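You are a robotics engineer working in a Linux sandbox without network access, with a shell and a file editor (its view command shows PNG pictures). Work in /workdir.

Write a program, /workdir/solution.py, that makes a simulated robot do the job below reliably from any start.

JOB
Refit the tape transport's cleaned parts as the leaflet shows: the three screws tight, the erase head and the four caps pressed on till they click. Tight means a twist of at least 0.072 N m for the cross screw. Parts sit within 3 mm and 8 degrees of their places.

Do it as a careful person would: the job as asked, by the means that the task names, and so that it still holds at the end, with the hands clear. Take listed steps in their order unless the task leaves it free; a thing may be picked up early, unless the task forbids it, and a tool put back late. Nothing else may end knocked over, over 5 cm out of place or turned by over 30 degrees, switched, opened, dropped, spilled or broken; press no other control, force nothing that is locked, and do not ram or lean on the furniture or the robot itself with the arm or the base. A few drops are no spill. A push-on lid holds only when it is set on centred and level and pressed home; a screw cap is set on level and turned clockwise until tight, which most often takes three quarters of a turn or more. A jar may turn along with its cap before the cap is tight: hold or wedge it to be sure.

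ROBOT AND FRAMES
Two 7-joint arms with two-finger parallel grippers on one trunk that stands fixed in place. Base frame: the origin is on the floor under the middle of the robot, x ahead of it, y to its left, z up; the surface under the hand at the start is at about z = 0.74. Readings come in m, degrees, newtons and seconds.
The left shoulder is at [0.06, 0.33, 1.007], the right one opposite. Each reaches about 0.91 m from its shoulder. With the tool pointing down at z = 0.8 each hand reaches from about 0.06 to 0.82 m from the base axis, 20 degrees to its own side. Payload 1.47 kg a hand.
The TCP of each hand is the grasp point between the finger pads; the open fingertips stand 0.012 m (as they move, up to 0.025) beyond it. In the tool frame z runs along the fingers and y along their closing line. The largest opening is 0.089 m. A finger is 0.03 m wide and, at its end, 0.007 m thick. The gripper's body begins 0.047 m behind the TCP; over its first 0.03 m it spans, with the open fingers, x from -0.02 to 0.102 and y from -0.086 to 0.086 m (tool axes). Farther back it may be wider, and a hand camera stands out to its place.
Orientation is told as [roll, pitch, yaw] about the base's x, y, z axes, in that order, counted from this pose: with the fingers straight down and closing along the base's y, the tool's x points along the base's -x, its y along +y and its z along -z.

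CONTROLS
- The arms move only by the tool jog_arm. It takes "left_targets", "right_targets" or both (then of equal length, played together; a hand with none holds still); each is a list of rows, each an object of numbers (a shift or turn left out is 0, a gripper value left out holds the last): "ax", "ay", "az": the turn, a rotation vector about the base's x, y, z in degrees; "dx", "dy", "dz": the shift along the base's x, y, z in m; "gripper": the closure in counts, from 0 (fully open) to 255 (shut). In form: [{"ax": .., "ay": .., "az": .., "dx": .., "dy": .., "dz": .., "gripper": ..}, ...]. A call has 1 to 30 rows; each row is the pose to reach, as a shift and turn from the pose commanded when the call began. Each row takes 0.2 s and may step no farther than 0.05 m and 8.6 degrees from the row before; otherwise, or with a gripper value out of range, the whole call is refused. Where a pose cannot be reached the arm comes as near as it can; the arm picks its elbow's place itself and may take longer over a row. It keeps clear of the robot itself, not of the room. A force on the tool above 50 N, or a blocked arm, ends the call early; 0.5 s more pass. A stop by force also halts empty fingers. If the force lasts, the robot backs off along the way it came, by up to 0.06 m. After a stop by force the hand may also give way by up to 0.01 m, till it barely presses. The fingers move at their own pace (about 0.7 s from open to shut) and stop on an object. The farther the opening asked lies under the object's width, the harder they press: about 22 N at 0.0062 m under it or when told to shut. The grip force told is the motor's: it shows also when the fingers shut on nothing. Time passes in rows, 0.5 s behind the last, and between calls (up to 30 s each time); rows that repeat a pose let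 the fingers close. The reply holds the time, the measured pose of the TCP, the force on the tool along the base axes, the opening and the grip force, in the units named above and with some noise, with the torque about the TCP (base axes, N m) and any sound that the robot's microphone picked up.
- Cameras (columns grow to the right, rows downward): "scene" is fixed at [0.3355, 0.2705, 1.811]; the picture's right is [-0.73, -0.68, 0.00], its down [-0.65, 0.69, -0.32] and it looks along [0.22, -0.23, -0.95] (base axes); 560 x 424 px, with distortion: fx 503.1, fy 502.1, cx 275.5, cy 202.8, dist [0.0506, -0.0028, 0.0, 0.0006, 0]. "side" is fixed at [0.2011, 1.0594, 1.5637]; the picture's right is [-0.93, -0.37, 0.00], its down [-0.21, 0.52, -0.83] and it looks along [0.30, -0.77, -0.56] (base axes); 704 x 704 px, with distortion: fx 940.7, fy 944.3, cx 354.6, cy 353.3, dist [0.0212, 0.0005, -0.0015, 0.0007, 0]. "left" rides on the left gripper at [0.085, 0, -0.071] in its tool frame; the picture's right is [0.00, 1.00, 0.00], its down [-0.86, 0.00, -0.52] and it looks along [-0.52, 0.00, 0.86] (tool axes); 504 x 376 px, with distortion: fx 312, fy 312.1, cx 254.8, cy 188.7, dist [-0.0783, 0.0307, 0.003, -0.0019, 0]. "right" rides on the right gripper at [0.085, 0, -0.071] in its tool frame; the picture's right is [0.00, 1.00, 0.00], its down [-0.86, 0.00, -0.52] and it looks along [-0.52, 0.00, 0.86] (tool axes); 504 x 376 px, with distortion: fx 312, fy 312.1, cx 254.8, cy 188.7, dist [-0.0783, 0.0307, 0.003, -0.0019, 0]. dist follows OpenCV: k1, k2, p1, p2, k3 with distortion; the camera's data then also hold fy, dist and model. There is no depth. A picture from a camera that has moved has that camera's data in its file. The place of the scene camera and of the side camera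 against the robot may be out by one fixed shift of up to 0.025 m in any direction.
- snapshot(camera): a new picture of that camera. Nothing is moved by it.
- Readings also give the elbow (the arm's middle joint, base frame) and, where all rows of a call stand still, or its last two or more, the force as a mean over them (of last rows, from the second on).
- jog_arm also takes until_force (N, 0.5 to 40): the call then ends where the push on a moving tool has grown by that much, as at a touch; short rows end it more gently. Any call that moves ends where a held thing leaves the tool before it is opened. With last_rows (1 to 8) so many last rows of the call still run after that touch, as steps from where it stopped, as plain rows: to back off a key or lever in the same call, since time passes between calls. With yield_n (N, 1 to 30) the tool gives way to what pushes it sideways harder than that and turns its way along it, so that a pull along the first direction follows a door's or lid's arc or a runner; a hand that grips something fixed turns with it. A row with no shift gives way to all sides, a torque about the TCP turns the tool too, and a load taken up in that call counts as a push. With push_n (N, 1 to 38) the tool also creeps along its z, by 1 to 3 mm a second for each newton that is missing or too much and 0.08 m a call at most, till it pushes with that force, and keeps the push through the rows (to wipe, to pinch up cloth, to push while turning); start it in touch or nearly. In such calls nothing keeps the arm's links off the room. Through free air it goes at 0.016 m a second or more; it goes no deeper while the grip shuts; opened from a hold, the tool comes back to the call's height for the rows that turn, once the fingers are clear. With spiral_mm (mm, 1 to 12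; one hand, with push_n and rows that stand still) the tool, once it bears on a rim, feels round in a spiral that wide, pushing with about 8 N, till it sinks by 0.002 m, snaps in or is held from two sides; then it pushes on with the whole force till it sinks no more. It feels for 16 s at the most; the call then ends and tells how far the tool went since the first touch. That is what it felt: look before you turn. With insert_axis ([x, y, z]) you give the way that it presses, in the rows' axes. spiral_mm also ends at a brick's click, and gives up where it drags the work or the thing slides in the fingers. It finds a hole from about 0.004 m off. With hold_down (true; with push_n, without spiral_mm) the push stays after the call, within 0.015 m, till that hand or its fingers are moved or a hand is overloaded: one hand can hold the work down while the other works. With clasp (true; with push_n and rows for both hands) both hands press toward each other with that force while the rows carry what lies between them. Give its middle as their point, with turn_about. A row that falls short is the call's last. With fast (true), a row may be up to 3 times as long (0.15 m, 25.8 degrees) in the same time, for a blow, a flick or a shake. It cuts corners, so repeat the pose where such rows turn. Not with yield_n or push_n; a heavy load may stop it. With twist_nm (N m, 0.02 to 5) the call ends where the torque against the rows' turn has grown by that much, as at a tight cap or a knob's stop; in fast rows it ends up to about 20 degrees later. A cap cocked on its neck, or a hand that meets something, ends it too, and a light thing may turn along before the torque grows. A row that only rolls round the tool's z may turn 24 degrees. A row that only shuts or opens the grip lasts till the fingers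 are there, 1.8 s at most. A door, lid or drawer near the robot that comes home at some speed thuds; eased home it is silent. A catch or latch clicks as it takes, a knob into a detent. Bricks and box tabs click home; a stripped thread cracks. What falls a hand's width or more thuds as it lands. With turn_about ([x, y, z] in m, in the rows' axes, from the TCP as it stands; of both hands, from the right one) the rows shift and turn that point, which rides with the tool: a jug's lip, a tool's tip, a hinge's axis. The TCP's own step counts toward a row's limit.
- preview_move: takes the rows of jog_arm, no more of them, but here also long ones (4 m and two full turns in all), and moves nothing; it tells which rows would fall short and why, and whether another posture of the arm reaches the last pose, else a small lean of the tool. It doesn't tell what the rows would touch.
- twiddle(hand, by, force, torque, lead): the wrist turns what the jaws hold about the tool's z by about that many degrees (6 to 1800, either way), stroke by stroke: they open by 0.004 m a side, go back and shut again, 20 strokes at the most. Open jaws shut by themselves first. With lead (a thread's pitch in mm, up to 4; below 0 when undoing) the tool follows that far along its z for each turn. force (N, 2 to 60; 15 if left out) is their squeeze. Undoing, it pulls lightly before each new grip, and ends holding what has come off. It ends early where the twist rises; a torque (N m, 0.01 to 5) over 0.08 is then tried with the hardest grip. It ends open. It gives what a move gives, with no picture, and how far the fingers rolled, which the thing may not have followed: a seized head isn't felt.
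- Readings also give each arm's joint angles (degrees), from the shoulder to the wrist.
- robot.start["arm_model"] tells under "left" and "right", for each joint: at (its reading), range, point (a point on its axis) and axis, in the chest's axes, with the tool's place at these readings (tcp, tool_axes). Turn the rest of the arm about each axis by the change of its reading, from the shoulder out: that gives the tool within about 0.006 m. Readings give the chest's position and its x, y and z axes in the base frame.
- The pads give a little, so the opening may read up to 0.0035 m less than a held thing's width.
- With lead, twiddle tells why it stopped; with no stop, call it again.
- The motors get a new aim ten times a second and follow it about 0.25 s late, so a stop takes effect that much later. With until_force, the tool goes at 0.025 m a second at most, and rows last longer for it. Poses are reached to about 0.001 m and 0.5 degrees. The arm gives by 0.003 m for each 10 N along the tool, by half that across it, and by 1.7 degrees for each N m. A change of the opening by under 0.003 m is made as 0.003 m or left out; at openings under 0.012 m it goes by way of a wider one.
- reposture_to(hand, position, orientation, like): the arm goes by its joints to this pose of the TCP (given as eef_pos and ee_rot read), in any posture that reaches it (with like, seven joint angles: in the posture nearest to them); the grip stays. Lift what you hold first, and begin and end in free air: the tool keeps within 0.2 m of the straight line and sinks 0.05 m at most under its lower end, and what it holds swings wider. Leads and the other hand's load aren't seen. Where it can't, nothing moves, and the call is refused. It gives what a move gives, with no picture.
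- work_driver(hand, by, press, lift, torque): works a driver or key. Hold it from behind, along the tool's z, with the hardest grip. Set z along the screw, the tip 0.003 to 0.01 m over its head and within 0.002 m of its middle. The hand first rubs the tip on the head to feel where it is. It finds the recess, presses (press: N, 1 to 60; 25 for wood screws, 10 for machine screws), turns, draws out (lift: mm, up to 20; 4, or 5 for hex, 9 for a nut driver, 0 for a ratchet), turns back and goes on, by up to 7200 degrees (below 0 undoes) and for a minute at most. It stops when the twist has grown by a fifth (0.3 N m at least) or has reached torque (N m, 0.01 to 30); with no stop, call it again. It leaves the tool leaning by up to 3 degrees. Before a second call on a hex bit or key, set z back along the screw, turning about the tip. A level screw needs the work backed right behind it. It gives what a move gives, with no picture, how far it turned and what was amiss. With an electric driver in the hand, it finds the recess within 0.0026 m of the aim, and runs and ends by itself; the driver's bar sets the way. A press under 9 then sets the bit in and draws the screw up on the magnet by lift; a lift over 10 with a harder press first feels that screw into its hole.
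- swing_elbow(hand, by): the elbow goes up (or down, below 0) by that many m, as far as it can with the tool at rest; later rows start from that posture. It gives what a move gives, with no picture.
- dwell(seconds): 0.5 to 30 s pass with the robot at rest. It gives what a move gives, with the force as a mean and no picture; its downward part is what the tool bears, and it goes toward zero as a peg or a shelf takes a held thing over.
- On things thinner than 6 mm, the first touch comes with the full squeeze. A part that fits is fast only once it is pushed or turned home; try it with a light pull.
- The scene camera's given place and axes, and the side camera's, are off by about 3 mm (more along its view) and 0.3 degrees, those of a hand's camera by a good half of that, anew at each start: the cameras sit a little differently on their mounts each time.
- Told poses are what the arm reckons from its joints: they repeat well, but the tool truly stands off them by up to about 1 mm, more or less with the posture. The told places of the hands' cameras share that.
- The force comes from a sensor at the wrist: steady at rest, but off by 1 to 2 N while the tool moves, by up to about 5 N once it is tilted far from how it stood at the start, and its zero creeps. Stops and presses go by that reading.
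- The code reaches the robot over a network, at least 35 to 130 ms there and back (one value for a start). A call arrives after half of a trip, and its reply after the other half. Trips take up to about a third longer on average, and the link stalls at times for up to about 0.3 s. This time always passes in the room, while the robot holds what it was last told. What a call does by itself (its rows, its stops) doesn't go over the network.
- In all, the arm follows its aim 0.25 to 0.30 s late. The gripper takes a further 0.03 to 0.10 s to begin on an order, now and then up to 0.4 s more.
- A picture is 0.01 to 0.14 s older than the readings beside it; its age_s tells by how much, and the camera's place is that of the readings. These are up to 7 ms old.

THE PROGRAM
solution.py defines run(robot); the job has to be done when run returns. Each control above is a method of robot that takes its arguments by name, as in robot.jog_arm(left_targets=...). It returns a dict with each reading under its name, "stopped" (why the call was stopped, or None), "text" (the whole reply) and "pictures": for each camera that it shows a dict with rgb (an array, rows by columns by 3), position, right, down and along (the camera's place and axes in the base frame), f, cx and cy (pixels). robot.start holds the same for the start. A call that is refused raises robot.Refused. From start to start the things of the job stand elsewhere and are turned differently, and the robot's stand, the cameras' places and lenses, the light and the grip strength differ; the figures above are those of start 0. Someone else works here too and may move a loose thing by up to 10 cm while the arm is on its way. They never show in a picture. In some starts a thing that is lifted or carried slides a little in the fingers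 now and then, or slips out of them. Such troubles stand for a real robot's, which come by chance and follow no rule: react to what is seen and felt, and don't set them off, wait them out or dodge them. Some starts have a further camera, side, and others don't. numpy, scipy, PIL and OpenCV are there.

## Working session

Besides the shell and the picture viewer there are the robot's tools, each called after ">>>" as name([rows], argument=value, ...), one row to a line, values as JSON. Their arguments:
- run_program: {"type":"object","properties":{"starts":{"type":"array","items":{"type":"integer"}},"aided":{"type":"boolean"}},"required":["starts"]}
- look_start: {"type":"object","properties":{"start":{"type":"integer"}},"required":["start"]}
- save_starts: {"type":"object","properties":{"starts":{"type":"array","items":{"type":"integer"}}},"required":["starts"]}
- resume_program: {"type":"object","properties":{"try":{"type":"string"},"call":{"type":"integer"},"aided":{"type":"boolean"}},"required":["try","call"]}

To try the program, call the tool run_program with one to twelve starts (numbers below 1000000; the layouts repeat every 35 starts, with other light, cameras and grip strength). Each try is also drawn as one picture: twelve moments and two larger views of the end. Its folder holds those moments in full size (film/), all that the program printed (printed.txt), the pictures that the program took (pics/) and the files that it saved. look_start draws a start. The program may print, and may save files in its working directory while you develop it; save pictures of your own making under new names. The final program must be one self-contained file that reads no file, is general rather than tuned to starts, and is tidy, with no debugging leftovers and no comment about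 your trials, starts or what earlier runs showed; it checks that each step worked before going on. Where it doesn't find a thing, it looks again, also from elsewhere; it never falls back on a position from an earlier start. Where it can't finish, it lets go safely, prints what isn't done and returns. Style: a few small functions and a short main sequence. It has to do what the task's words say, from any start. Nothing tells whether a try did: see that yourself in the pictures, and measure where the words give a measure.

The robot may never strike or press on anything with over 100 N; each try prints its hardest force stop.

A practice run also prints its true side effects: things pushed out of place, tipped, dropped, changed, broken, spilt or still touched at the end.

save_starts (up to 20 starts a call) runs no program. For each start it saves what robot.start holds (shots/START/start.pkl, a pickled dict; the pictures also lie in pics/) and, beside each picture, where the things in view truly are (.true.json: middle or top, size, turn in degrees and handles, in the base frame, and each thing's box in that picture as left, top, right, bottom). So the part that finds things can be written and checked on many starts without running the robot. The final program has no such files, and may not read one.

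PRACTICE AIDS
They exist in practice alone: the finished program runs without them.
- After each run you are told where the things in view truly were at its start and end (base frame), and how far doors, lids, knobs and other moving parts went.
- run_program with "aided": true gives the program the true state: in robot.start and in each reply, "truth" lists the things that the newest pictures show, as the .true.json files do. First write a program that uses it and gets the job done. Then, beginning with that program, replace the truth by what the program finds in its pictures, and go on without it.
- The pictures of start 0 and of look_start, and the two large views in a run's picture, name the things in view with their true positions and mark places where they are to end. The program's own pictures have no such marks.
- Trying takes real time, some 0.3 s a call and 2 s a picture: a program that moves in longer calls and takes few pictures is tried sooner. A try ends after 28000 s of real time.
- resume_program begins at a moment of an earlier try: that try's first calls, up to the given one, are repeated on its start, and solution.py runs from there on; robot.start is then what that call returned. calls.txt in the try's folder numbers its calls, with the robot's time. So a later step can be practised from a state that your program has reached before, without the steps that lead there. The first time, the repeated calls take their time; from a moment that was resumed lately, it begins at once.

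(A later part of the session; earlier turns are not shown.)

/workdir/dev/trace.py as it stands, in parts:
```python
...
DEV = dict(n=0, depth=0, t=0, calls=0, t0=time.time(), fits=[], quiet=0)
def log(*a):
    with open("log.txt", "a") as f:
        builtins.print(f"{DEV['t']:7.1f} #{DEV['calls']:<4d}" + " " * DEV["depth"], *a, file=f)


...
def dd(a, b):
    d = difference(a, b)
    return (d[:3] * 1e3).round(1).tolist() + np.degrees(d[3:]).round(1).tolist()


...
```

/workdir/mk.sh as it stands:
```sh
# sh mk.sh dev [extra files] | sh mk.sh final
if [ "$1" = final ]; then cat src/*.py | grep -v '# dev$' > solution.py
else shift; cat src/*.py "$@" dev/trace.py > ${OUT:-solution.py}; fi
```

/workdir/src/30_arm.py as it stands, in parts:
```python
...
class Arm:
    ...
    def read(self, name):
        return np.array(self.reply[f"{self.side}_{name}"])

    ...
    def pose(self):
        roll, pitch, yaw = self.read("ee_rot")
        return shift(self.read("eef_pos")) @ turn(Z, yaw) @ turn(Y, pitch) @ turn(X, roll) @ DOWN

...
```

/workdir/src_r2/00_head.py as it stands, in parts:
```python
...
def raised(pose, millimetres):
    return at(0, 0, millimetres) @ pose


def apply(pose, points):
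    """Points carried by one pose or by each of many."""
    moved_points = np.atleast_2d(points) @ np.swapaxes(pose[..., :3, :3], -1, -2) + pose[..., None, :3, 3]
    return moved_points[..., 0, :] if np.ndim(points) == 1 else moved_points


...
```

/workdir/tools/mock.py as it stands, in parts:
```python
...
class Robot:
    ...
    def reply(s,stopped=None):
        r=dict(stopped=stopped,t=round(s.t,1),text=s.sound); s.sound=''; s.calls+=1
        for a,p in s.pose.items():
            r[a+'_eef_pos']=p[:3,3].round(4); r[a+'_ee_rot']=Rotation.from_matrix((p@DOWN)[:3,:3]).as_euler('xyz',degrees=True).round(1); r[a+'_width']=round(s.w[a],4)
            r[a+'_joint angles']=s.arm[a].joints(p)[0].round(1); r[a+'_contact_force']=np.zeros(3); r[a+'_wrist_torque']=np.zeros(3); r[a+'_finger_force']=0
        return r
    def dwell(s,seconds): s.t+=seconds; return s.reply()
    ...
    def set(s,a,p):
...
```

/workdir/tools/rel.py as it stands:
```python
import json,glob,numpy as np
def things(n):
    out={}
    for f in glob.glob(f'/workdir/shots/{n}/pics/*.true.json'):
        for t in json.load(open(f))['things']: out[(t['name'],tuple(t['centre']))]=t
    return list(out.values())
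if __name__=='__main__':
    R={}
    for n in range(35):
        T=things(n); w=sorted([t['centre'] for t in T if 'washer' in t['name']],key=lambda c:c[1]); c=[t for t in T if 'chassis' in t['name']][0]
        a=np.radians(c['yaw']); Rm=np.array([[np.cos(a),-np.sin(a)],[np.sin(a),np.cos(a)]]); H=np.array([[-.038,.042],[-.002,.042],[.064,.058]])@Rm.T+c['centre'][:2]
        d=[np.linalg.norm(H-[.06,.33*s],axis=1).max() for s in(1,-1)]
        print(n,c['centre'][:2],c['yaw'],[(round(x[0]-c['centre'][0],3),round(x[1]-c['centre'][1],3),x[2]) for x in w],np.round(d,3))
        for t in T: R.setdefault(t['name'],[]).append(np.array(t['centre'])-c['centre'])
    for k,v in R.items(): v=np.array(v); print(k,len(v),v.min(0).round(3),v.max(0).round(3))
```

```bash
cd /workdir; cat src/25_kinds.py; cat src/27_bench.py
```

```text
# ---------------------------------------------------------------- the parts and how they can be held

UPRIGHT, UPSIDE_DOWN, ON_SIDE, ON_FACE = np.eye(4), turn(X, 180), turn(Y, 90), turn(X, 90)
PAD_SPOTS = [(0, 11), (0, 7), (0, 4), (0, 2)] + [(side * x, depth) for side in (-1, 1) for x, depth in ((7, 5), (12, 3.9))]


class Kind:
    """A sort of part: the ways it may lie or lean, the turns that leave it the same, and its holds.

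    A hold is the pose of the spot between the pads, with y along their closing line, and the width there in mm."""

    def __init__(self, name, shape, count, holds, rests=(UPRIGHT,), leans=(), fold=24, reversible=False):
        self.name, self.shape, self.count, self.holds = name, shape, count, holds
        self.rests, self.leans, self.fold = list(rests), list(leans), fold
        flips = [UPRIGHT, shift(shape.middle) @ turn(Y, 180) @ shift(-shape.middle)][:1 + reversible]
        self.turns = np.array([turn(Z, 360 * i / fold) @ flip for i in range(fold) for flip in flips])

    def yaws(self, rest, step):
        """The different directions in which it can lie in a given way."""
        return [0] if self.fold > 2 and abs(rest[2, 2]) > 0.9 else range(0, 360, step)

    def levelled(self, pose):
        """The same pose of a round part, with its y axis level."""
        return pose @ turn(Z, np.degrees(np.arctan2(pose[2, 1], pose[2, 0]))) if self.fold > 2 else pose

    def leaning(self, pose):
        """Whether it could not stay in such a pose on level ground."""
        return bool(min(angle((self.levelled(pose) @ self.turns)[:, 2, :3], rest[2, :3]).min() for rest in self.rests) > 4)

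    def grips(self):
        """Poses of the part in the tool's frame, with the width and a cost for each."""
        rows = []
        for rank, (hold, width) in enumerate(self.holds):
            jaws, body = fingers(width * MM + 0.002), palm(width * MM)
            pitches = [0] if abs(hold[2, 1]) > 0.9 else np.arange(0, 360, 7.5)
            for pitch, (x, depth) in itertools.product(pitches, PAD_SPOTS):
                grip = at(x, 0, fingertip(width * MM) / MM - depth) @ turn(Y, pitch) @ inverse(hold)
                points, tips = apply(grip, self.shape.edge_points[::3]), apply(inverse(grip), jaws.feet)
                gap = min(jaws.distance(points).min(), self.shape.distance(tips).min())
                if gap > 0.3 * MM and body.distance(points).min() > 0:
                    end_on = dot(unit(grip[:3, 3] - CAMERA[:3, 3]), grip[:3, 2]) ** 8
                    rows.append((grip, width * MM, abs(x) / 20 + 3 / depth + 2 * end_on + rank / 2 / len(self.holds)))
        return [np.array(column) for column in zip(*rows)]


def endwise(length):
    """Holds by the two ends, either way round."""
    return [(at(0, 0, length / 2) @ turn(X, way), length) for way in (90, -90)]


def crosswise(spot, *widths):
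    """Holds across a block, each way round."""
    return [(spot @ turn(Z, 90 * i), widths[i % 2]) for i in range(4)]


TRANSPORT = Kind("chassis", CHASSIS, 1, [], fold=1)
SCREWDRIVER = Kind("screwdriver", DRIVER, 1, [], [turn(Y, 86.9)], fold=1)
HEAD_DRUM = Kind("head drum", DRUM, 1, [(at(0, 0, 6) @ turn(Z, yaw), 57.5) for yaw in range(0, 180, 15)], fold=2)
TAKE_UP_REEL = Kind("take-up reel", reel(WHITE), 1, [(at(0, 0, 17), 19.1)])
SUPPLY_REEL = Kind("supply reel", reel(BLACK), 1, [(at(0, 0, 17), 19.1)])
AUDIO_HEAD = Kind("audio head", AUDIO, 1, crosswise(at(-3, 0, 25), 15.5, 17), [UPRIGHT, ON_FACE, inverse(ON_FACE)], fold=1)
IDLER_WHEEL = Kind("idler wheel", IDLER, 1, [(at(0, 0, 7), 32)], reversible=True)
THRUST_WASHER = Kind("thrust washer", WASHER, 2, [(at(0, 0, 1), 22), (at(0, 0, 2.4), 22)])
ERASE_HEAD = Kind("erase head", ERASE, 1, [(at(0, 0, 23) @ turn(Z, yaw) @ at(x, 0, 0), width) for x in (0, 4.5, -4.5)
                                           for yaw, width in ((0, 13.6), (90, 17.6))],
                  [ON_FACE, ON_SIDE, UPSIDE_DOWN, UPRIGHT], fold=2)
RETAINING_CAP = Kind("retaining cap", CAP, 4, [(at(0, 0, height), 13.7) for height in (7, 5, 9.5)] + endwise(11),
                     [UPRIGHT, UPSIDE_DOWN, ON_SIDE])
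PINCH_ROLLER = Kind("pinch roller", PINCH, 1, [(at(0, 0, 13), 20.9), endwise(20)[0]], [UPRIGHT, ON_SIDE], reversible=True)
GUIDE_ROLLER = Kind("guide roller", GUIDE, 3, [(at(0, 0, 12), 16), (at(0, 0, 19), 16), endwise(22)[0]],
                    [UPRIGHT, ON_SIDE], reversible=True)
CROSS_SCREW = Kind("screw", SCREW, 3, [(at(0, 0, 17.7), 8.4), (at(0, 0, 4), 4.2), *endwise(19.3)],
                   [turn(Y, 82.5)], [turn(Y, 130)])
LOOSE_KINDS = [SCREWDRIVER, HEAD_DRUM, TAKE_UP_REEL, SUPPLY_REEL, AUDIO_HEAD, IDLER_WHEEL, THRUST_WASHER, ERASE_HEAD,
               RETAINING_CAP, PINCH_ROLLER, GUIDE_ROLLER, CROSS_SCREW]


class Thing:
    """One part and where it was last seen."""

    def __init__(self, kind, pose, merit=0.0):
        self.kind, self.shape, self.pose, self.merit = kind, kind.shape, pose, merit

    @property
    def middle(self):
        return apply(self.pose, self.shape.middle)


class Seat:
    """A part's place on the chassis.

    The part first meets its post or hole `entry` mm higher, finds it from `play` mm aside and has found it `lead` mm
    farther down. It is felt in with `force` N and let go `drop` mm early. `base` is the seat of the part it goes through."""

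    def __init__(self, name, kind, pose, entry, play=1.2, lead=6, force=6, drop=0, clicks=False, base=None):
        self.name, self.kind, self.pose, self.entry, self.play = name, kind, pose, entry, play
        self.lead, self.force, self.drop, self.clicks, self.base = lead, force, drop, clicks, base


def on_post(name, kind, post_name, height, **options):
    x, y, top, _ = POSTS[post_name]
    return Seat(name, kind, at(x, y, height), top + 1.5 - height, **options)


DRUM_SEAT = Seat("head drum", HEAD_DRUM, at(-20, 42, 16), 16.3, 0.7)
AUDIO_SEAT = Seat("audio head", AUDIO_HEAD, at(48, 58, 6), 7, 0.5, lead=3.5, force=4)
SCREW_SEATS = [Seat(name, CROSS_SCREW, at(*place), 12, 0.6, force=2.5, drop=3.5, base=base) for name, place, base in (
    ("audio head's screw", (64, 58, 5.9), AUDIO_SEAT), ("left drum screw", (-38, 42, 15.9), DRUM_SEAT),
    ("right drum screw", (-2, 42, 15.9), DRUM_SEAT))]
WASHER_SEATS = [on_post(f"{name} washer", THRUST_WASHER, name, 2.1, force=4, drop=1.2) for name in ("supply", "take-up")]
LATER_SEATS = [Seat("erase head", ERASE_HEAD, at(-95, 56, 0), 10, 0.6, lead=1.5, force=10, drop=-2, clicks=True),
               *(on_post(name, GUIDE_ROLLER, name, 2.1) for name in POSTS if "guide" in name), *WASHER_SEATS,
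               on_post("supply reel", SUPPLY_REEL, "supply", 4.1), on_post("take-up reel", TAKE_UP_REEL, "take-up", 4.1),
               on_post("pinch roller", PINCH_ROLLER, "pinch", 2.1), on_post("idler wheel", IDLER_WHEEL, "idler", 2.1),
               *(on_post(f"{name} cap", RETAINING_CAP, name, POSTS[name][2] - 6.1, lead=2.5, force=9, drop=-2, clicks=True)
                 for name in ("supply", "idler", "take-up", "pinch"))]


# ---------------------------------------------------------------- the bench

TABLE_TOP, MAT_TOP, PLATE_TOP = 0.74, 0.7479, 0.7795


class Relief:
    """The heights of all that stands on the table, on a 1 mm grid."""
    CORNER, SIZE = np.array([0.15, -0.95]), (1000, 1800)

    def __init__(self, heights):
        self.heights = heights

    def cells(self, points):
        return np.clip(np.rint((points[..., :2] - self.CORNER) / MM).astype(np.int32), 0, np.array(self.SIZE, np.int32) - 1)

    def under(self, points):
        cells = self.cells(points)
        return self.heights[cells[..., 0], cells[..., 1]]

    def clearance(self, points):
        """How far the lowest of the points stays above it."""
        return (points[..., 2] - self.under(points)).min(-1)

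    def widened(self, radius):
        disc = cv2.getStructuringElement(cv2.MORPH_ELLIPSE if abs(radius) < 10 else cv2.MORPH_RECT, (2 * abs(radius) + 1,) * 2)
        return Relief((cv2.dilate if radius > 0 else cv2.erode)(self.heights, disc))

    def plus(self, items):
        """The relief with more (shape, pose) standing on it."""
        heights = self.heights.copy()
        faces = [corners for shape, pose in items for solid in placed(pose, shape.solids) for corners, _ in solid]
        for corners in faces:
            normal = unit(np.cross(corners[1] - corners[0], corners[2] - corners[1]))
            if normal[2] > 0.1:
                cells = self.cells(corners)
                low, high = cells.min(0), cells.max(0) + 1
                inside = cv2.fillConvexPoly(np.zeros(high - low, np.uint8), (cells - low)[:, ::-1].copy(), 1)
                x, y = np.ogrid[low[0]:high[0], low[1]:high[1]]
                face = (normal @ corners[0] - normal[:2] @ self.CORNER - (normal[0] * x + normal[1] * y) * MM) / normal[2]
                patch = heights[low[0]:high[0], low[1]:high[1]]
                np.maximum(patch, inside * np.minimum(face, corners[:, 2].max()), out=patch)
        return Relief(heights)


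def ground_grid(step, height):
    """Points all over the table, at one height."""
    return np.stack(np.broadcast_arrays(*np.ogrid[0.22:0.96:step, -0.76:0.68:step], height), -1)


def find_mat(views):
    grid = ground_grid(0.004, MAT_TOP)
    votes = np.zeros(grid.shape[:2], np.float32)
    for view in views:
        green = sample(tints(view), view.project(grid))[..., 0] < 0.1
        votes += view.shows(grid.reshape(-1, 3)).reshape(votes.shape) * np.where(green, 1, -1)
    cover = cv2.blur(votes, (215, 70), borderType=cv2.BORDER_CONSTANT)
    if cover.max() < 0.05:
        raise Trouble("the mat is not in sight")
    return fit_mat(shift(grid.reshape(-1, 3)[cover.argmax()]), views)


def fit_mat(guess, views):
    return fit(MAT, guess, views, leeway((8, 8, 0.05), (0.01, 0.01, 1)), (8, 5, 3, 2, 1.5, 1))[0]


class Bench:
    """What is known of the table: the mat and its holders, the chassis, the loose parts and the fitted ones."""

    def __init__(self, mat, arms=()):
        self.mat, self.arms, self.chassis, self.loose, self.fitted = mat, arms, None, [], {}
        self.hints, self.clicked, self.handovers, self.chance = {}, False, 0, np.random.default_rng(0)
        table = Relief(np.full(Relief.SIZE, TABLE_TOP, np.float32))
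        self.bare = table.plus([(MAT, mat), (HOLDERS, mat), (SURROUNDINGS, mat)])

    def assembly(self):
        """The chassis and the parts fitted to it, as (shape, pose)."""
        if self.chassis is None:
            return []
        return [(CHASSIS, self.chassis)] + [(part.shape, self.chassis @ part.pose) for part in self.fitted.values()]

    def home(self, seat):
        """Where a part belongs."""
        if seat.base:
            return self.chassis @ self.fitted[seat.base].pose @ inverse(seat.base.pose) @ seat.pose
        return self.chassis @ seat.pose

    def missing(self, kind):
        return kind.count - sum(part.kind is kind for part in [*self.loose, *self.fitted.values()])

    def others(self, but=None):
        return [(thing.shape, thing.pose) for thing in self.loose if thing is not but]

    def relief(self, but=None):
        return self.bare.plus(self.assembly() + self.others(but))

    def evidence(self, view):
        """The colour odds of a view, blanked where it shows the hand, known things or no table."""
        size = view.image.shape[:2]
        pixels = np.indices(size).reshape(2, -1)[::-1].T
        floor = view.on_plane(pixels, TABLE_TOP)
        back = inverse(self.mat)
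        eye, spots = apply(back, view.eye), apply(back, floor)
        blank = (spots[:, 0] < -0.405) | (spots[:, 1] > 0.6) | SURROUNDINGS.hides(eye, spots)
        on_plate, covers = np.zeros_like(blank), [(HOLDERS.solids, self.mat)]
        if self.chassis is not None:
            for height in np.linspace(MAT_TOP, PLATE_TOP, 4):
                point = view.eye + (floor - view.eye) * (height - view.eye[2]) / (TABLE_TOP - view.eye[2])
                beyond = (abs(apply(inverse(self.chassis), point)[:, :2]) - [0.12, 0.085]).max(1)
                blank |= beyond < 0.002
            on_plate = beyond < -0.002
            covers += [(CHASSIS.solids[2:], self.chassis)] + [(shape.solids, pose) for shape, pose in self.assembly()[1:]]
        off_mat = np.uint8(~MAT.hides(eye, spots - 0.001 * Z))
        odds = colour_odds(view, off_mat.reshape(size), on_plate.reshape(size)) * (on_plate | ~blank).reshape(size)
        for solids, pose in covers + [(shape.solids, pose) for shape, pose in view.screens]:
            blank_out(odds, view, solids, pose)
        return odds


def blank_out(odds, view, solids, pose):
    cover = np.zeros(odds.shape[1:], np.uint8)
    for solid in solids:
        corners = apply(pose, np.vstack([solid[0][0], solid[1][0]]))
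        if ((corners - view.eye) @ view.pose[:3, 2]).min() > 0.04:
            cv2.fillConvexPoly(cover, cv2.convexHull(np.int32(np.rint(view.project(corners)))), 1)
    odds[:, cv2.dilate(cover, np.ones((5, 5), np.uint8)) > 0] = 0


# ---------------------------------------------------------------- finding things

def colour_merit(shape, poses, seen, most=2000):
    """For each pose, the log odds of the shape's colours summed over its skin in mm2, and the area in sight."""
    every = 1 + len(shape.skin_points) // most
    points, sizes = apply(poses, shape.skin_points[::every]), every * shape.skin_sizes[::every]
    normals = shape.skin_normals[::every] @ poses[:, :3, :3].transpose(0, 2, 1)
    colours = shape.skin_colours[::every] - 1 + len(TINTS) * (normals[..., 2] < 0.5)
    merit, area = 0, 1e-6
    for view, odds in seen:
        column, row = np.moveaxis(np.rint(view.project(points)).astype(int), -1, 0)
        inside = (column >= 0) & (column < odds.shape[2]) & (row >= 0) & (row < odds.shape[1])
        values = odds[colours, row * inside, column * inside] * inside
        facing = 1.5 * sizes * np.maximum(dot(normals, unit(view.eye - points)), 0) ** 2 * (values != 0)
        merit, area = merit + (facing * values).sum(1), area + facing.sum(1)
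    return merit, area


def laid(shape, rest, places, ground):
    """Poses of a shape that rests on the ground at places given as x, y, yaw and two tilts."""
    poses = np.tile(np.eye(4), (len(places), 1, 1))
    poses[:, :3, :3] = Rotation.from_euler("zxy", places[:, 2:], degrees=True).as_matrix() @ rest[:3, :3]
    poses[:, :2, 3] = places[:, :2] - (poses[:, :3, :3] @ shape.middle)[:, :2]
    poses[:, 2, 3] = -ground.clearance(apply(poses, shape.feet))
    return poses


def settle(shape, rest, spot, yaw, seen, ground, uneven):
    """The place near a spot where a shape lies low and best suits the colours seen."""
    chance = np.random.default_rng(0)
    spread = np.array([0.004 + shape.radius / 4] * 2 + [30] + [20 * uneven] * 2)
    places = np.array([[*spot[:2], yaw, 0, 0]] * 12)
    for _ in range(8 + 4 * uneven):
        places = np.vstack([places, np.repeat(places, 6, 0) + chance.normal(size=(72, 5)) * spread])
        poses = laid(shape, rest, places, ground)
        merit, area = colour_merit(shape, poses, seen, 280)
        unrest = np.hypot(*places[:, 3:].T) / 400 + apply(poses, shape.middle)[:, 2] / 0.02
        order = np.argsort(area.mean() * unrest - merit)[:12]
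        places, spread = places[order], spread * (0.76 if uneven else 0.68)
    return places[:1] if merit[order[0]] > 0.3 * area[order[0]] else None


def recognise(kind, spot, seen, ground, thorough=False):
    """The likeliest way in which a part lies near a spot, or None if it is not there."""
    shape, big, best = kind.shape, bool(kind.shape.radius > 0.05), None
    seen = [pair for pair in seen if pair[0].shows(spot[None], -10 - 100 * big)[0]]
    seen = sorted(seen, key=lambda pair: np.linalg.norm(pair[0].eye - spot))[:3 + 3 * big]
    if not seen:
        return None
    nearby = spot + np.random.default_rng(0).uniform(-1, 1, (300, 3)) * shape.radius
    uneven = bool(not big and np.ptp(ground.under(nearby)) > 0.002)
    for rest, yaw in ((rest, yaw) for rest in kind.rests + kind.leans * uneven for yaw in kind.yaws(rest, 90)):
        place = settle(shape, rest, spot, yaw, seen, ground, uneven)
        for tilted in range(0 if place is None else 1 + uneven):
            pose = laid(shape, rest, place * [1, 1, 1, tilted, tilted], ground)[0]
            slack = leeway((2, 2, 1.5), 8) if tilted else leeway((3, 3, 0.2), (0.1, 0.1, 10))
            guesses, middle = around(pose, 5 if big else 2) if big or thorough else [pose], shift(apply(pose, shape.middle))
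            if thorough and kind is RETAINING_CAP and rest is ON_SIDE:
                guesses += [middle @ turn(Z, swivel) @ inverse(middle) @ pose for swivel in range(-80, 81, 20)]
            pose, agreement = best_fit(shape, guesses, [view for view, _ in seen], slack, (6, 4, 4) * big + (3, 2, 1.5, 1, 1))
            if tilted and np.ptp(ground.under(apply(pose, 1.2 * shape.feet - 0.2 * shape.middle))) < 0.002:
                continue
            merit, area = (value[0] for value in colour_merit(shape, pose[None], seen))
            total = (merit + 6 * shape.gap / MM * (agreement - 0.25).sum()) / len(seen) * (0.93 if tilted else 1)
            if agreement.mean() > 0.24 and merit > 0.5 * area and total > (best.merit if best else 0.17 * shape.skin_sizes.sum()):
                best = Thing(kind, kind.levelled(pose), total)
                best.note = agreement.mean(), merit / area, not tilted  # dev
    return best


def hot_spots(kind, seen, ground, count):
    """Where the main colour of a part shows most."""
    shape, grid = kind.shape, ground_grid(0.002, 0.0)
    grid[..., 2] = np.minimum(ground.under(grid), PLATE_TOP) + (0.032 if kind is TRANSPORT else min(shape.radius / 2, 0.01))
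    colour = np.bincount(shape.skin_colours - 1, shape.skin_sizes * np.maximum(shape.skin_normals @ kind.rests[0][2, :3], 0)).argmax()
    total, looks = np.zeros((2, *grid.shape[:2]), np.float32)
    for view, odds in seen:
        columns, rows = np.float32(view.project(grid)).transpose(2, 0, 1)
        values = cv2.remap(odds[colour::len(TINTS)].max(0), columns, rows, cv2.INTER_NEAREST)
        total, looks = total + np.maximum(values, -1), looks + (values != 0)
    heat = cv2.GaussianBlur(total / np.maximum(looks, 1.5), (0, 0), min(shape.radius / 0.008, 8 + 20 * (kind is TRANSPORT)))
    for _ in range(count):
        spot = grid.reshape(-1, 3)[heat.argmax()]
        if heat.max() < 0.1:
            return
        heat[np.linalg.norm(grid[..., :2] - spot[:2], axis=2) < 1.1 * shape.radius] = 0
        yield spot


def find_all(wanted, seen, ground):
    """Finds parts of the wanted kinds, the plainest first, and blanks them out of what was seen."""
    def support(thing):
        return colour_merit(thing.shape, thing.pose[None], seen)[0][0]

    candidates = [recognise(kind, spot, seen, ground) for kind in dict.fromkeys(wanted)
                  for spot in hot_spots(kind, seen, ground, 2 * wanted.count(kind) + 1)]
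    found = []
    for thing, first in [(thing, support(thing)) for thing in sorted(filter(None, candidates), key=lambda thing: -thing.merit)]:
        if sum(other.kind is thing.kind for other in found) < wanted.count(thing.kind) and support(thing) > 0.6 * first > 0:
            found.append(thing)
            for view, odds in seen:
                blank_out(odds, view, thing.shape.solids, thing.pose)
    return found


def take_stock(bench, views):
    """Finds the chassis and all loose parts anew."""
    bench.chassis, bench.loose = None, []
    found = find_all([TRANSPORT], [(view, bench.evidence(view)) for view in views], bench.bare)
    if not found:
        raise Trouble("the chassis is not in sight")
    bench.chassis = found[0].pose
    seen, ground = [(view, bench.evidence(view)) for view in views], bench.relief().widened(-1)
    for kinds in (LOOSE_KINDS[:-1], LOOSE_KINDS, LOOSE_KINDS):
        bench.loose += find_all([kind for kind in kinds for _ in range(bench.missing(kind))], seen, ground)
    bench.hints = {kind: list(hot_spots(kind, seen, ground, 3 + bench.missing(kind))) for kind in LOOSE_KINDS if bench.missing(kind)}
```

```bash
cd /workdir; cat tools/mock.py; cat dev/trace.py; cat dev/round2.py; cat tools/variants.py
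```

```text
"""Offline stand-in for the robot: kinematics, a crude renderer and trivial contact rules (for finding program errors only)."""
import warnings; warnings.simplefilter("ignore")
import sys,os,time,pickle,traceback
sys.path.insert(0,'/workdir/tools')
from dev import *
from rel import things
M=env(); globals().update({k:v for k,v in M.items() if k[0]!='_' and k not in('np','cv2','side','run')})
MATC=np.array([.80,1,.72])*80
def rgb(t): gm=np.exp(np.log(88)+t[2]); return np.array([gm*np.exp(t[0]-.11),gm,gm*np.exp(t[1]-.28)])-8
COL={c:rgb(m) for c,(m,_) in TINTS.items()}; COL[0]=rgb((.19,.03,.2)); COL['mat']=rgb((0,0,0)); COL['wood']=rgb(WOOD); COL['hole']=np.array([15.,15,15])
class Refused(Exception): pass
class Obj:
    def __init__(s,kind,pose): s.kind,s.shape,s.pose,s.seat,s.turned,s.clicked=kind,kind.shape,pose,None,0,False
class Robot:
    Refused=Refused
    def __init__(s,n,seed=0):
        s.rng=np.random.default_rng(seed+n); T=things(n%35); s.t=0; s.calls=0; s.pics=0; s.notes=[]
        st=pickle.load(open(f'/workdir/shots/{n%35}/start.pkl','rb')); s.cam=st['pictures']['left']; s.start=dict(st)
        w=sorted([t['centre'] for t in T if 'washer' in t['name']],key=lambda c:c[1]); c=[t for t in T if 'chassis' in t['name']][0]
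        cand=[shift([w[0][0]+.011,w[0][1]-dy,MAT_TOP]) for dy in(.19,.25)]
        s.mat=cand[0] if len(w)>1 and abs(w[1][1]-w[0][1]-.06)<.01 else min(cand,key=lambda m:abs(m[1,3]-c['centre'][1]))
        s.chassis=shift([*c['centre'][:2],PLATE_TOP])@turn(Z,c['yaw']); s.bare=Bench(s.mat).bare; s.objs=[Obj(SCREWDRIVER,s.mat@RAILS)]
        for t in T:
            k=[k for k in LOOSE_KINDS if k.name in t['name']]
            if k: s.put(k[0],t['centre'],t['yaw'],turn(Y,90*round(t['tilt']/90)))
        for k in LOOSE_KINDS:
            while sum(o.kind is k for o in s.objs)<k.count:
                p=s.mat[:3,3]+np.r_[s.rng.uniform(-.25,.12),s.rng.uniform(-.44,.48),0]; r=s.relief().widened(22)
                if r.under(p)-s.bare.widened(-22).under(p)<.001: s.put(k,p,s.rng.uniform(0,360),k.rests[s.rng.integers(len(k.rests))])
        s.arm={a:Arm(s,a) for a in('left','right')}; s.pose={a:s.arm[a].pose for a in s.arm}; s.cmd=dict(s.pose); s.w={a:FULL for a in s.arm}; s.held={a:None for a in s.arm}
        s.mount={a:CAMERA@moved(np.eye(4),s.rng.normal(size=6)*[.001,.001,.001,.002,.002,.002]) for a in s.arm}; s.sound=''
        px=np.indices((376,504)).reshape(2,-1)[::-1].T.astype(float); c=s.cam
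        f=cv2.undistortPoints(px[:,None],np.array([[c['f'],0,c['cx']],[0,c['fy'],c['cy']],[0,0,1]]),c['dist'])[:,0]; s.rays=np.float32(np.c_[f,np.ones(len(f))].reshape(376,504,3))
        s.chassis0=s.chassis.copy()
    def put(s,k,c,yaw,rest): s.objs.append(Obj(k,laid(k.shape,rest,np.array([[c[0],c[1],yaw,0,0]]),s.bare)[0]))
    def note(s,x):
        if not s.notes or s.notes[-1]!=x: s.notes.append(x); print(f'   MOCK t={s.t:.0f}',x,flush=True)
    def relief(s,but=()): return s.bare.plus([(CHASSIS,s.chassis)]+[(o.shape,o.pose) for o in s.objs if o not in but])
    def reply(s,stopped=None):
        r=dict(stopped=stopped,t=round(s.t,1),text=s.sound); s.sound=''; s.calls+=1
        for a,p in s.pose.items():
            r[a+'_eef_pos']=p[:3,3].round(4); r[a+'_ee_rot']=Rotation.from_matrix((p@DOWN)[:3,:3]).as_euler('xyz',degrees=True).round(1); r[a+'_width']=round(s.w[a],4)
            r[a+'_joint angles']=s.arm[a].joints(p)[0].round(1); r[a+'_contact_force']=np.zeros(3); r[a+'_wrist_torque']=np.zeros(3); r[a+'_finger_force']=0
        return r
    def dwell(s,seconds): s.t+=seconds; return s.reply()
    def snapshot(s,camera):
        s.pics+=1; s.t+=.1; P=s.pose[camera]@s.mount[camera]; v=View(dict(s.cam,rgb=np.zeros((376,504,3),np.uint8)),P); R=s.rays@np.float32(P[:3,:3].T)
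        depth=(TABLE_TOP-P[2,3])/np.minimum(R[...,2],-1e-3); img=np.empty((376,504,3),np.float32); img[:]=COL['wood']
        items=[(MAT,s.mat),(HOLDERS,s.mat),(CHASSIS,s.chassis)]+[(o.shape,o.pose) for o in s.objs]+[(f(round(s.w[a],4)),s.pose[a]) for a in s.arm for f in(fingers,palm)]
        for shape,pose in items:
            back=inverse(pose); eye=apply(back,v.eye); ends=[*shape.starts[1:],len(shape.offsets)]
            for sol,a,b in zip(shape.solids,shape.starts,ends):
                C=apply(pose,np.vstack([sol[0][0],sol[1][0]])); d=(C-v.eye)@P[:3,2]
                if d.max()<.01: continue
                u=v.project(C); x0,y0,x1,y1=(0,0,504,376) if d.min()<.02 or shape.radius>.1 and np.ptp(C,axis=0).max()>.1 else np.clip([*(u.min(0)-3),*(u.max(0)+4)],0,[504,376,504,376]).astype(int)
                if x1<=x0 or y1<=y0: continue
                N=np.float32(shape.normals[a:b]@back[:3,:3]); room=np.float32(shape.offsets[a:b]-shape.normals[a:b]@eye); den=R[y0:y1,x0:x1]@N.T; t=room/(den+1e-12)
                tin=np.where(den<0,t,-9); f=tin.argmax(-1); tin=tin.max(-1); hit=(tin<np.where(den>0,t,9).min(-1))&(tin>.01)&(tin<depth[y0:y1,x0:x1])
                thin=np.linalg.norm(sol[0][0][-1]-sol[1][0][0])<.0002 and not sol[0][1]
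                col=np.array([COL['hole'] if thin else COL['mat'] if shape is MAT else COL[BLACK]*.6 if len(shape.solids)==6 and shape.radius>.02 and not c and shape is not DRUM else COL[c] for _,c in sol])*(.55+.45*np.clip(N@[.15,.1,1],0,1)+.08*N[:,0])[:,None]
                depth[y0:y1,x0:x1][hit]=tin[hit]; img[y0:y1,x0:x1][hit]=col[f[hit]]
        img=cv2.GaussianBlur(img,(0,0),.7)+s.rng.normal(size=img.shape)*1.5
        return dict(s.reply(),pictures={camera:dict(s.cam,rgb=np.uint8(np.clip(img,0,255)))})
    def reposture_to(s,hand,position,orientation,like):
        p=shift(position); p[:3,:3]=Rotation.from_euler('xyz',orientation,degrees=True).as_matrix(); s.pose[hand]=s.cmd[hand]=p@DOWN; s.t+=3; return s.reply()
    def seat_of(s,o):
        best=None
        for seat in [DRUM_SEAT,AUDIO_SEAT,*SCREW_SEATS,*LATER_SEATS]:
            h=s.chassis@seat.pose; p=o.pose
            if seat.kind is not o.kind or any(x.seat is seat for x in s.objs if x is not o): continue
            if p[2,2]<0 and len(o.kind.turns)>o.kind.fold: p=p@o.kind.turns[1]
            d=np.linalg.norm((p-h)[:2,3])
            if d<.008 and p[2,2]>.99: best=seat,h,d,(p-h)[2,3]
        return best
    def blocked(s,a,ground,last):
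        "what the hand or its load is in touch with"
        p,o=s.pose[a],s.held[a] and s.held[a][0]
        if o is not None and o!='chassis':
            m=s.seat_of(o)
            if m:
                seat,h,d,z=m
                if d>.001 and z<seat.entry*MM-.0005: return 'rim'
                if z<0:
                    if seat.clicks and not o.clicked: o.clicked=True; s.sound='heard: a click'
                    return 'seat'
            elif o.kind is SCREWDRIVER and s.screw_at(o):
                sc=s.screw_at(o); head=apply(sc.pose,.0193*Z)
                if o.pose[2,3]<head[2]-(.0025 if np.linalg.norm((o.pose[:3,3]-head)[:2])<.002 else 0): return 'screw'
            elif ground.clearance(apply(o.pose,o.shape.feet))<-.0003: return 'load'
        if ground.clearance(apply(p,fingers(round(s.w[a],4)).edge_points))<-.0008: return 'fingers'
        if ground.clearance(apply(p,body_points(round(s.w[a],4))))<0: return 'body'
        b='left' if a=='right' else 'right'
        if np.linalg.norm((p-s.pose[b])[:3,3])<.6:
            Q=apply(inverse(s.pose[b])@p,np.vstack([body_points(round(s.w[a],4)),fingers(round(s.w[a],4)).feet]))
            d=min(sh.distance(Q).min() for sh in(WRIST,palm(round(s.w[b],4)),fingers(round(s.w[b],4))))
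            if d<.003: return 'other hand %.0f'%(d*1e3)
    def screw_at(s,o): return next((x for x in s.objs if x.kind is CROSS_SCREW and x.seat and np.linalg.norm((x.pose-o.pose)[:2,3])<.0045),None)
    def set(s,a,p):
        s.pose[a]=p
        if s.held[a]:
            o,rel=s.held[a]
            if o=='chassis':
                new=shift(((p@rel)-s.chassis)[:3,3]*[1,1,0])
                for x in s.objs:
                    if x.seat: x.pose=new@x.pose
                s.chassis=new@s.chassis
            else: o.pose=p@rel
    def fingers_to(s,a,w):
        p=s.pose[a]; other=s.held['left' if a=='right' else 'right']
        if s.held[a] and w>s.w[a]+.002:
            o=s.held[a][0]; s.held[a]=None
            if o!='chassis' and not(other and other[0] is o):
                m=s.seat_of(o)
                if m and m[2]<.0012 and m[3]<m[0].entry*MM:
                    o.seat=m[0]; up=o.pose if o.pose[2,2]>0 else o.pose@o.kind.turns[1]; o.pose=raised(shift(m[1][:3,3])@turn(Z,swing(X,up[:3,0],Z)),0); s.note('seated '+m[0].name)
                else:
                    drop=s.relief([o]).clearance(apply(o.pose,o.shape.feet)); o.pose=raised(o.pose,-drop*1e3); s.note(f'laid {o.kind.name} drop {drop*1e3:.1f}')
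        elif not s.held[a] and w<s.w[a]:
            for o in s.objs+['chassis']:
                shape,pose=(CHASSIS,s.chassis) if o=='chassis' else (o.shape,o.pose)
                Q=apply(inverse(p)@pose,np.vstack([shape.edge_points,shape.skin_points])); tip=fingertip(s.w[a])
                for _ in range(2):
                    m=(abs(Q[:,0])<.0147)&(Q[:,2]<tip)&(Q[:,2]>tip-.038)&(abs(Q[:,1])<s.w[a]/2+.001)
                    if m.sum()>3: tip=fingertip(np.ptp(Q[m,1]))
                if m.sum()>3 and np.ptp(Q[m,1])>w:
                    if o!='chassis':
                        o.seat=None
                        if not(other and other[0] is o): o.pose=shift(-p[:3,1]*(Q[m,1].max()+Q[m,1].min())/2)@o.pose
                        pose=o.pose
                    s.held[a]=(o,inverse(p)@pose); w=np.ptp(Q[m,1])-.0006; break
        if s.held[a] and w<.003: return
        s.w[a]=w
    def work_driver(s,hand,by,press,lift,torque):
        sc=s.screw_at(s.held[hand][0]); s.t+=30; sc.turned=min(sc.turned+by,1350); sc.pose[2,3]=PLATE_TOP+sc.seat.pose[2,3]-.0029*sc.turned/1350
        return s.reply('the twist has grown' if sc.turned>=1350 else None)
    def jog_arm(s,left_targets=None,right_targets=None,until_force=None,push_n=None,twist_nm=None):
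        a,rows=('left',left_targets) if left_targets else ('right',right_targets); base=s.cmd[a]; last=np.zeros(6); stopped=None
        if not 0<len(rows)<=30: raise Refused('rows')
        steps=[np.array([r.get(k,0) for k in('dx','dy','dz','ax','ay','az')])*[1,1,1,*[np.pi/180]*3] for r in rows]; goals=[moved(base,x) for x in steps]
        for p,q in zip([base]+goals,goals):
            d=difference(p,q); pure=np.linalg.norm(np.cross(d[3:],p[:3,2]))<.003 and np.linalg.norm(d[:3])<1e-4
            if np.linalg.norm(d[:3])>.05 or np.degrees(np.linalg.norm(d[3:]))>(24.01 if pure else 8.6): raise Refused(f'step too long {d}')
        ground=s.relief([h[0] for h in s.held.values() if h]); noise=shift(s.rng.normal(size=3)*.0002) if abs(steps[-1]).max()>0 and not until_force else np.eye(4)
        if s.held[a] and s.held[a][0]=='chassis': ground=s.bare
        for r,q in zip(rows,goals):
            J,span=s.arm[a].joints(q); s.t+=max(.2,np.linalg.norm((q-s.cmd[a])[:3,3])/.025*bool(until_force))
            if span>.6489 or abs(J[6])>175 and s.pics>1 or abs(J[4])>175 or abs(J[0])>175: s.note(f'UNREACHABLE {a} {pp(q)} {J.round()} {span:.3f}'); break
            for p in between(s.cmd[a],q,.0004 if until_force else .01):
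                was=s.pose[a]; s.set(a,noise@p); s.cmd[a]=p; b=s.blocked(a,ground,was)
                if b and until_force and p[2,3]<=was[2,3]+1e-4:
                    stopped='force'
                    if b not in('seat','screw'): s.note(f'touch {b}')
                    break
                if b and p[2,3]<was[2,3]+.0005 and np.linalg.norm((p-was)[:3,3])>.001: s.note(f'COLLISION {a} {b} at {pp(p)}')
            if stopped: break
            if push_n and s.screw_at(s.held[a][0]):
                o=s.held[a][0]; sc=s.screw_at(o); deg=np.degrees(np.linalg.norm(steps[0][3:]))
                if o.pose[2,3]<apply(sc.pose,.0193*Z)[2]-.0015: sc.turned+=deg; sc.pose=raised(sc.pose,-deg/1350*2.9)
                if sc.turned>1350: stopped='twist'; s.note('tight '+sc.seat.name); break
            if 'gripper' in r: s.fingers_to(a,FULL*(1-r['gripper']/255))
        s.t+=.6; return s.reply(stopped)
if __name__=='__main__':
    src=open(sys.argv[1]).read()
    for n in map(int,sys.argv[2].split(',')):
        d=f'/workdir/mock/{n}'; os.system(f'rm -rf {d}; mkdir -p {d}'); os.chdir(d); r=Robot(n); G={'__name__':'solution'}; t0=time.process_time(); print('== layout',n,flush=True)
        exec(compile(src,'solution.py','exec'),G)
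        try: G['run'](r)
        except Exception: traceback.print_exc(limit=-6,file=sys.stdout)
        print(f'== layout {n}: t={r.t:.0f} calls {r.calls} pics {r.pics} cpu {time.process_time()-t0:.0f} seated',sum(bool(o.seat) for o in r.objs),'of 19; tight',[round(o.turned) for o in r.objs if o.kind is CROSS_SCREW],'driver off',round(apart(r.objs[0].pose,r.mat@RAILS)*1e3),'chassis off',((r.chassis-r.chassis0)[:2,3]*1e3).round(),flush=True)


# ================================================================ development tracing
import builtins, pickle, time, traceback, sys, warnings
warnings.simplefilter("ignore", UserWarning)
np.set_printoptions(suppress=True, linewidth=200, precision=4)
DEV = dict(n=0, depth=0, t=0, calls=0, t0=time.time(), fits=[], quiet=0)


def log(*a):
    with open("log.txt", "a") as f:
        builtins.print(f"{DEV['t']:7.1f} #{DEV['calls']:<4d}" + " " * DEV["depth"], *a, file=f)


def pp(p):
    return (p[:3, 3] * 1e3).round(1).tolist() + Rotation.from_matrix(p[:3, :3]).as_euler("xyz", degrees=True).round(1).tolist()


def dd(a, b):
    d = difference(a, b)
    return (d[:3] * 1e3).round(1).tolist() + np.degrees(d[3:]).round(1).tolist()


NAMES = {id(v): k for k, v in list(globals().items()) if isinstance(v, Shape)}
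NAMES.update({id(k.shape): k.name for k in LOOSE_KINDS})


def brief(x):
    if isinstance(x, (Seat, Kind)):
        return x.name
    if isinstance(x, Arm):
        return x.side[0].upper()
    if isinstance(x, Thing):
        return f"<{x.kind.name} {pp(x.pose)} {np.round(getattr(x, 'note', ()), 2).tolist()}>"
    if isinstance(x, np.ndarray):
        return str(pp(x)) if x.shape == (4, 4) else str((x * 1e3).round(1).tolist()) if x.size < 7 else "arr"
    if isinstance(x, (tuple, list)):
        return "(" + ", ".join(brief(v) for v in x[:6]) + ")"
    if isinstance(x, (float, np.floating)):
        return f"{x:.4g}"
    return str(x) if isinstance(x, (int, str, bool, np.bool_)) or x is None else "."


def traced(name, owner=None, show=True):
    inner = getattr(owner, name) if owner else globals()[name]

    def outer(*a, **k):
        log(name, *[brief(x) for x in a] if show else [], *[f"{n}={brief(v)}" for n, v in k.items()])
        DEV["depth"] += 1
        c0 = time.process_time()
        try:
            out = inner(*a, **k)
            cpu = time.process_time() - c0
            if out is not None or cpu > 20:
                log("->", brief(out), f"cpu {cpu:.0f}" * (cpu > 3))
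            return out
        except Exception as e:
            if not getattr(e, "told", 0):
                log("!!", type(e).__name__, e, "" if isinstance(e, Trouble) else traceback.format_exc(limit=-4))
                e.told = 1
            raise
        finally:
            DEV["depth"] -= 1
    setattr(owner, name, outer) if owner else globals().__setitem__(name, outer)


def _call(self, control, _inner=Arm.call, **k):
    out = _inner(self, control, **k)
    DEV["t"] = self.reply["t"]
    DEV["calls"] += 1
    text = " | ".join(l for l in self.reply["text"].split("\n") if not l.startswith(("left_", "right_", "t:", "chest", "left joints", "right joints")))
    text = text.replace("the force on the tool changed by as much as was asked; the commanded pose now lies on the row's line, as far along as the tool got", "FORCE")
    opts = {n: v for n, v in k.items() if not n.endswith("targets") and n not in ("hand", "position", "orientation", "like")}
    rows = k.get(self.side + "_targets", [])
    if text or opts or out or (rows and "gripper" in rows[0] and len(rows) == 2) or abs(self.read("contact_force")).max() > 6:
        log(f". {self.side[0].upper()} {control[:4]} {len(rows)} {opts} {(self.read('eef_pos') * 1e3).round(1).tolist()} F{self.read('contact_force').tolist()} T{self.read('wrist_torque').tolist()} w{self.width * 1e3:.1f}/{self.read('finger_force')}", text[:400])
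    with open("moves.txt", "a") as f:
        builtins.print(DEV["t"], DEV["calls"], self.side[0], control, len(rows), pp(self.pose), self.read("joint angles").tolist(), self.read("contact_force").tolist(), self.width, round(time.time() - DEV["t0"]), file=f)
    return out


def _look(self, _inner=Arm.look):
    snapshot, got = self.robot.snapshot, {}

    class Spy:
        def snapshot(_, **k):
            got.update(snapshot(**k))
            return got
    robot, self.robot = self.robot, Spy()
    try:
        view = _inner(self)
    finally:
        self.robot = robot
    DEV["calls"] += 1
    view.n = DEV["n"]
    DEV["n"] += 1
    d = {k: v for k, v in self.reply.items() if k != "pictures"}
    d.update(pictures=got["pictures"], tool=self.pose, width=self.width, side=self.side, mount=self.mount, held=self.held and (self.held.kind.name, self.held.pose))
    if self.bench:
        b = self.bench
        d["bench"] = dict(mat=b.mat, chassis=b.chassis, loose=[(t.kind.name, t.pose) for t in b.loose], fitted=[(s.name, t.pose) for s, t in b.fitted.items()])
    pickle.dump(d, open(f"snap_{view.n:03d}_{self.side[0]}.pkl", "wb"))
    return view


def _best_fit(shape, guesses, views, *a, _inner=best_fit, **k):
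    pose, agreement = _inner(shape, guesses, views, *a, **k)
    if not DEV["quiet"]:
        log(f"fit {NAMES.get(id(shape))} v{[getattr(v, 'n', -1) for v in views]} moved {dd(guesses[0], pose)} agree {agreement.mean():.2f} n{len(agreement)}")
        with open("fits.pkl", "ab") as f:
            pickle.dump((NAMES.get(id(shape)), [getattr(v, "n", -1) for v in views], guesses[0], pose), f)
    return pose, agreement


def _recognise(*a, _inner=recognise):
    DEV["quiet"] += 1
    try:
        return _inner(*a)
    finally:
        DEV["quiet"] -= 1


def _take_stock(bench, views, _inner=take_stock):
    c0 = time.process_time()
    _inner(bench, views)
    log("stock v", views[0].n, "chassis", pp(bench.chassis), "missing", [k.name for k in LOOSE_KINDS for _ in range(bench.missing(k))], f"cpu {time.process_time() - c0:.0f}")


def _run(robot, _inner=run):
    try:
        _inner(robot)
    except Exception:
        log("CRASH", traceback.format_exc(limit=-5))
        builtins.print("CRASH")
    log("end; real", round(time.time() - DEV["t0"]), "cpu", round(time.process_time()))


Arm.call, Arm.look, best_fit, recognise, take_stock, run = _call, _look, _best_fit, _recognise, _take_stock, _run
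for _name in "feel_in push_home misfit make_room survey inspect locate plan pick clear_way lay_down insert press sight_seat recover refit hand_over stow_driver gauge tighten stroke finish tighten_screws choose_worker drag sight_driver".split():
    if _name in globals():
        traced(_name)


# ================================================================ development variants
BUDGET, ATTEMPTS = 33 * 60, 2
VARIANTS = VARIANT_TABLE


class TimeUp(Exception):
    pass


def _budget(self, control, _inner=Arm.call, **k):
    if time.time() - DEV["t0"] > BUDGET:
        raise TimeUp()
    return _inner(self, control, **k)


Arm.call = _budget
_feel_in, SPIRAL = feel_in, []


def feel_in(arm, tool, seat):
    if not SPIRAL:
        return _feel_in(arm, tool, seat)
    foot = arm.held.pose[:3, 3]
    goal = tool if seat.clicks or seat.kind is CROSS_SCREW else shift(0.0017 * unit(np.r_[arm.bench.chance.normal(size=2), 0])) @ tool
    arm.align(raised(goal, seat.entry + 2.5), foot)
    mouth = raised(goal, seat.entry - 4)
    arm.jog(between(arm.aim, mouth, MM) + between(mouth, raised(goal, seat.drop - seat.force / 2), 2 * MM), until_force=seat.force)
    error = apply(arm.pose, foot) - apply(tool, foot)
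    log("probe", error)
    limit = seat.entry - (3 if seat.clicks else min(seat.entry / 2, 6))
    if error[2] / MM < limit:
        return
    arm.jog([arm.aim] * 3, push_n=8 if seat.kind is CROSS_SCREW else 10, spiral_mm=3, insert_axis=[0, 0, -1])
    arm.aim = arm.pose
    error = apply(arm.pose, foot) - apply(tool, foot)
    log("spiral", error)
    if error[2] / MM >= limit:
        _feel_in(arm, tool, seat)
    elif not seat.clicks:
        arm.touch(raised(arm.aim, -error[2] / MM + seat.drop - 3), seat.force, 0.002)


def run(robot):
    variant = VARIANTS.get(tuple(robot.start["left_eef_pos"]), "a")
    log("variant", variant)
    SPIRAL.extend("s" * ("s" in variant))
    bench = set_up(robot)
    log("mounts", [dd(CAMERA, arm.mount) for arm in bench.arms], "mat", pp(bench.mat))
    survey(bench)
    origin, named = bench.chassis[:3, 3], {seat.name: seat for seat in LATER_SEATS}
    fitting = lambda *seats: [functools.partial(refit, bench, named.get(seat, seat)) for seat in seats]
    steps = [lambda: bring_into_reach(bench)]
    if "d" in variant:
        steps += fitting(DRUM_SEAT, SCREW_SEATS[1]) + [lambda: tighten_screws(bench, bring_into_reach(bench))] + fitting(*LATER_SEATS)
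    if "a" in variant:
        steps += fitting(*LATER_SEATS)
    if "b" in variant:
        steps += fitting("pinch roller", "idler wheel", "idler cap", "pinch cap", "erase head", "supply washer", "supply reel", "supply cap",
                         "left guide", "middle guide", "right guide", "take-up washer", "take-up reel", "take-up cap")
    if "c" in variant:
        steps += fitting(DRUM_SEAT, AUDIO_SEAT, *SCREW_SEATS, "erase head", "take-up washer", "take-up reel", "take-up cap", "pinch roller", "pinch cap")
    steps += [lambda: put_back(bench, origin)]
    try:
        for step in steps:
            try:
                step()
            except (Trouble, robot.Refused, KeyError) as trouble:
                log("STEP FAILED", repr(trouble))
                print("failed:", trouble)
        for arm in bench.arms:
            arm.park()
    except TimeUp:
        print("time up")
"""python tools/variants.py dev/roundN.py driver:1,2,3 other:4 -> /tmp/variant.py"""
import sys,pickle
T={tuple(pickle.load(open(f'/workdir/shots/{n}/start.pkl','rb'))['left_eef_pos']):a.split(':')[0] for a in sys.argv[2:] for n in a.split(':')[1].split(',')}
open('/tmp/variant.py','w').write(open(sys.argv[1]).read().replace('VARIANT_TABLE',repr(T)))
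```

```bash
cd /workdir; python - <<'E'
import re
p='tools/mock.py'; s=open(p).read()
s=s.replace("    def dwell(s,seconds): s.t+=seconds; return s.reply()\n","    def dwell(s,seconds): s.t+=seconds; return s.reply()\n    def swing_elbow(s,hand,by): s.t+=2; return s.reply()\n")
s=s.replace("stopped='twist'; s.note","stopped='the torque grew by the amount asked'; s.note")
s=s.replace("if o.pose[2,3]<apply(sc.pose,.0193*Z)[2]-.0015: sc.turned+=deg; sc.pose=raised(sc.pose,-deg/1350*2.9)",
 "if o.pose[2,3]<apply(sc.pose,.0193*Z)[2]-.0015: sc.turned+=deg; sc.pose=raised(sc.pose,-deg/1350*2.9); s.set(a,raised(s.pose[a],(apply(sc.pose,.0193*Z)[2]-.0028-o.pose[2,3])*1e3))")
s=s.replace("if b and p[2,3]<was[2,3]+.0005 and","if b and not push_n and p[2,3]<was[2,3]+.0005 and")
open(p,'w').write(s)
p='dev/trace.py'; s=open(p).read()
s=s.replace("stroke finish tighten_screws","stroke work aim_driver pass_driver fetch_driver tighten_screws")
s=s.replace("    if text or opts or out or","    if control == 'swing_elbow':\n        log('swing', k, before.tolist(), self.read('joint angles').tolist(), 'tool moved', dd(tool_before, self.pose))\n    if text or opts or out or")
s=s.replace("    out = _inner(self, control, **k)\n    DEV[\"t\"]","    before, tool_before = self.read('joint angles'), self.pose\n    out = _inner(self, control, **k)\n    DEV[\"t\"]")
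open(p,'w').write(s)
E
OUT=/tmp/m.py sh mk.sh dev; (timeout 560 python tools/mock.py /tmp/m.py 12 > /tmp/mock12.txt 2>&1 &) ; timeout 560 python tools/mock.py /tmp/m.py 20 > /tmp/mock20.txt 2>&1; sleep 5; tail -40 /tmp/mock12.txt; tail -60 /tmp/mock20.txt
```

```text
== layout 12
   MOCK t=74 seated head drum
   MOCK t=113 seated audio head
   MOCK t=147 touch load
   MOCK t=148 laid screw drop -0.4
   MOCK t=178 seated audio head's screw
   MOCK t=220 touch load
   MOCK t=221 laid screw drop -0.3
   MOCK t=263 touch fingers
   MOCK t=264 seated left drum screw
   MOCK t=294 touch load
   MOCK t=295 laid screw drop -0.4
   MOCK t=328 seated right drum screw
   MOCK t=386 touch load
   MOCK t=524 tight audio head's screw
   MOCK t=532 touch load
   MOCK t=665 tight left drum screw
   MOCK t=731 touch load
   MOCK t=865 tight right drum screw
   MOCK t=895 touch load
   MOCK t=896 laid screwdriver drop -0.6
   MOCK t=927 seated erase head
   MOCK t=959 seated left guide
== layout 20
   MOCK t=75 touch load
   MOCK t=75 laid guide roller drop -0.5
Stopped, as the chassis does not slide. Not done: bringing the chassis into reach, head drum, audio head, audio head's screw, left drum screw, right drum screw, tightening the screws, erase head, left guide, middle guide, right guide, supply washer, take-up washer, supply reel, take-up reel, pinch roller, idler wheel, supply cap, idler cap, take-up cap, pinch cap, putting the chassis back.
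== layout 20: t=268 calls 238 pics 58 cpu 212 seated 0 of 19; tight [0, 0, 0] driver off 0 chassis off [-137.  -44.]
```

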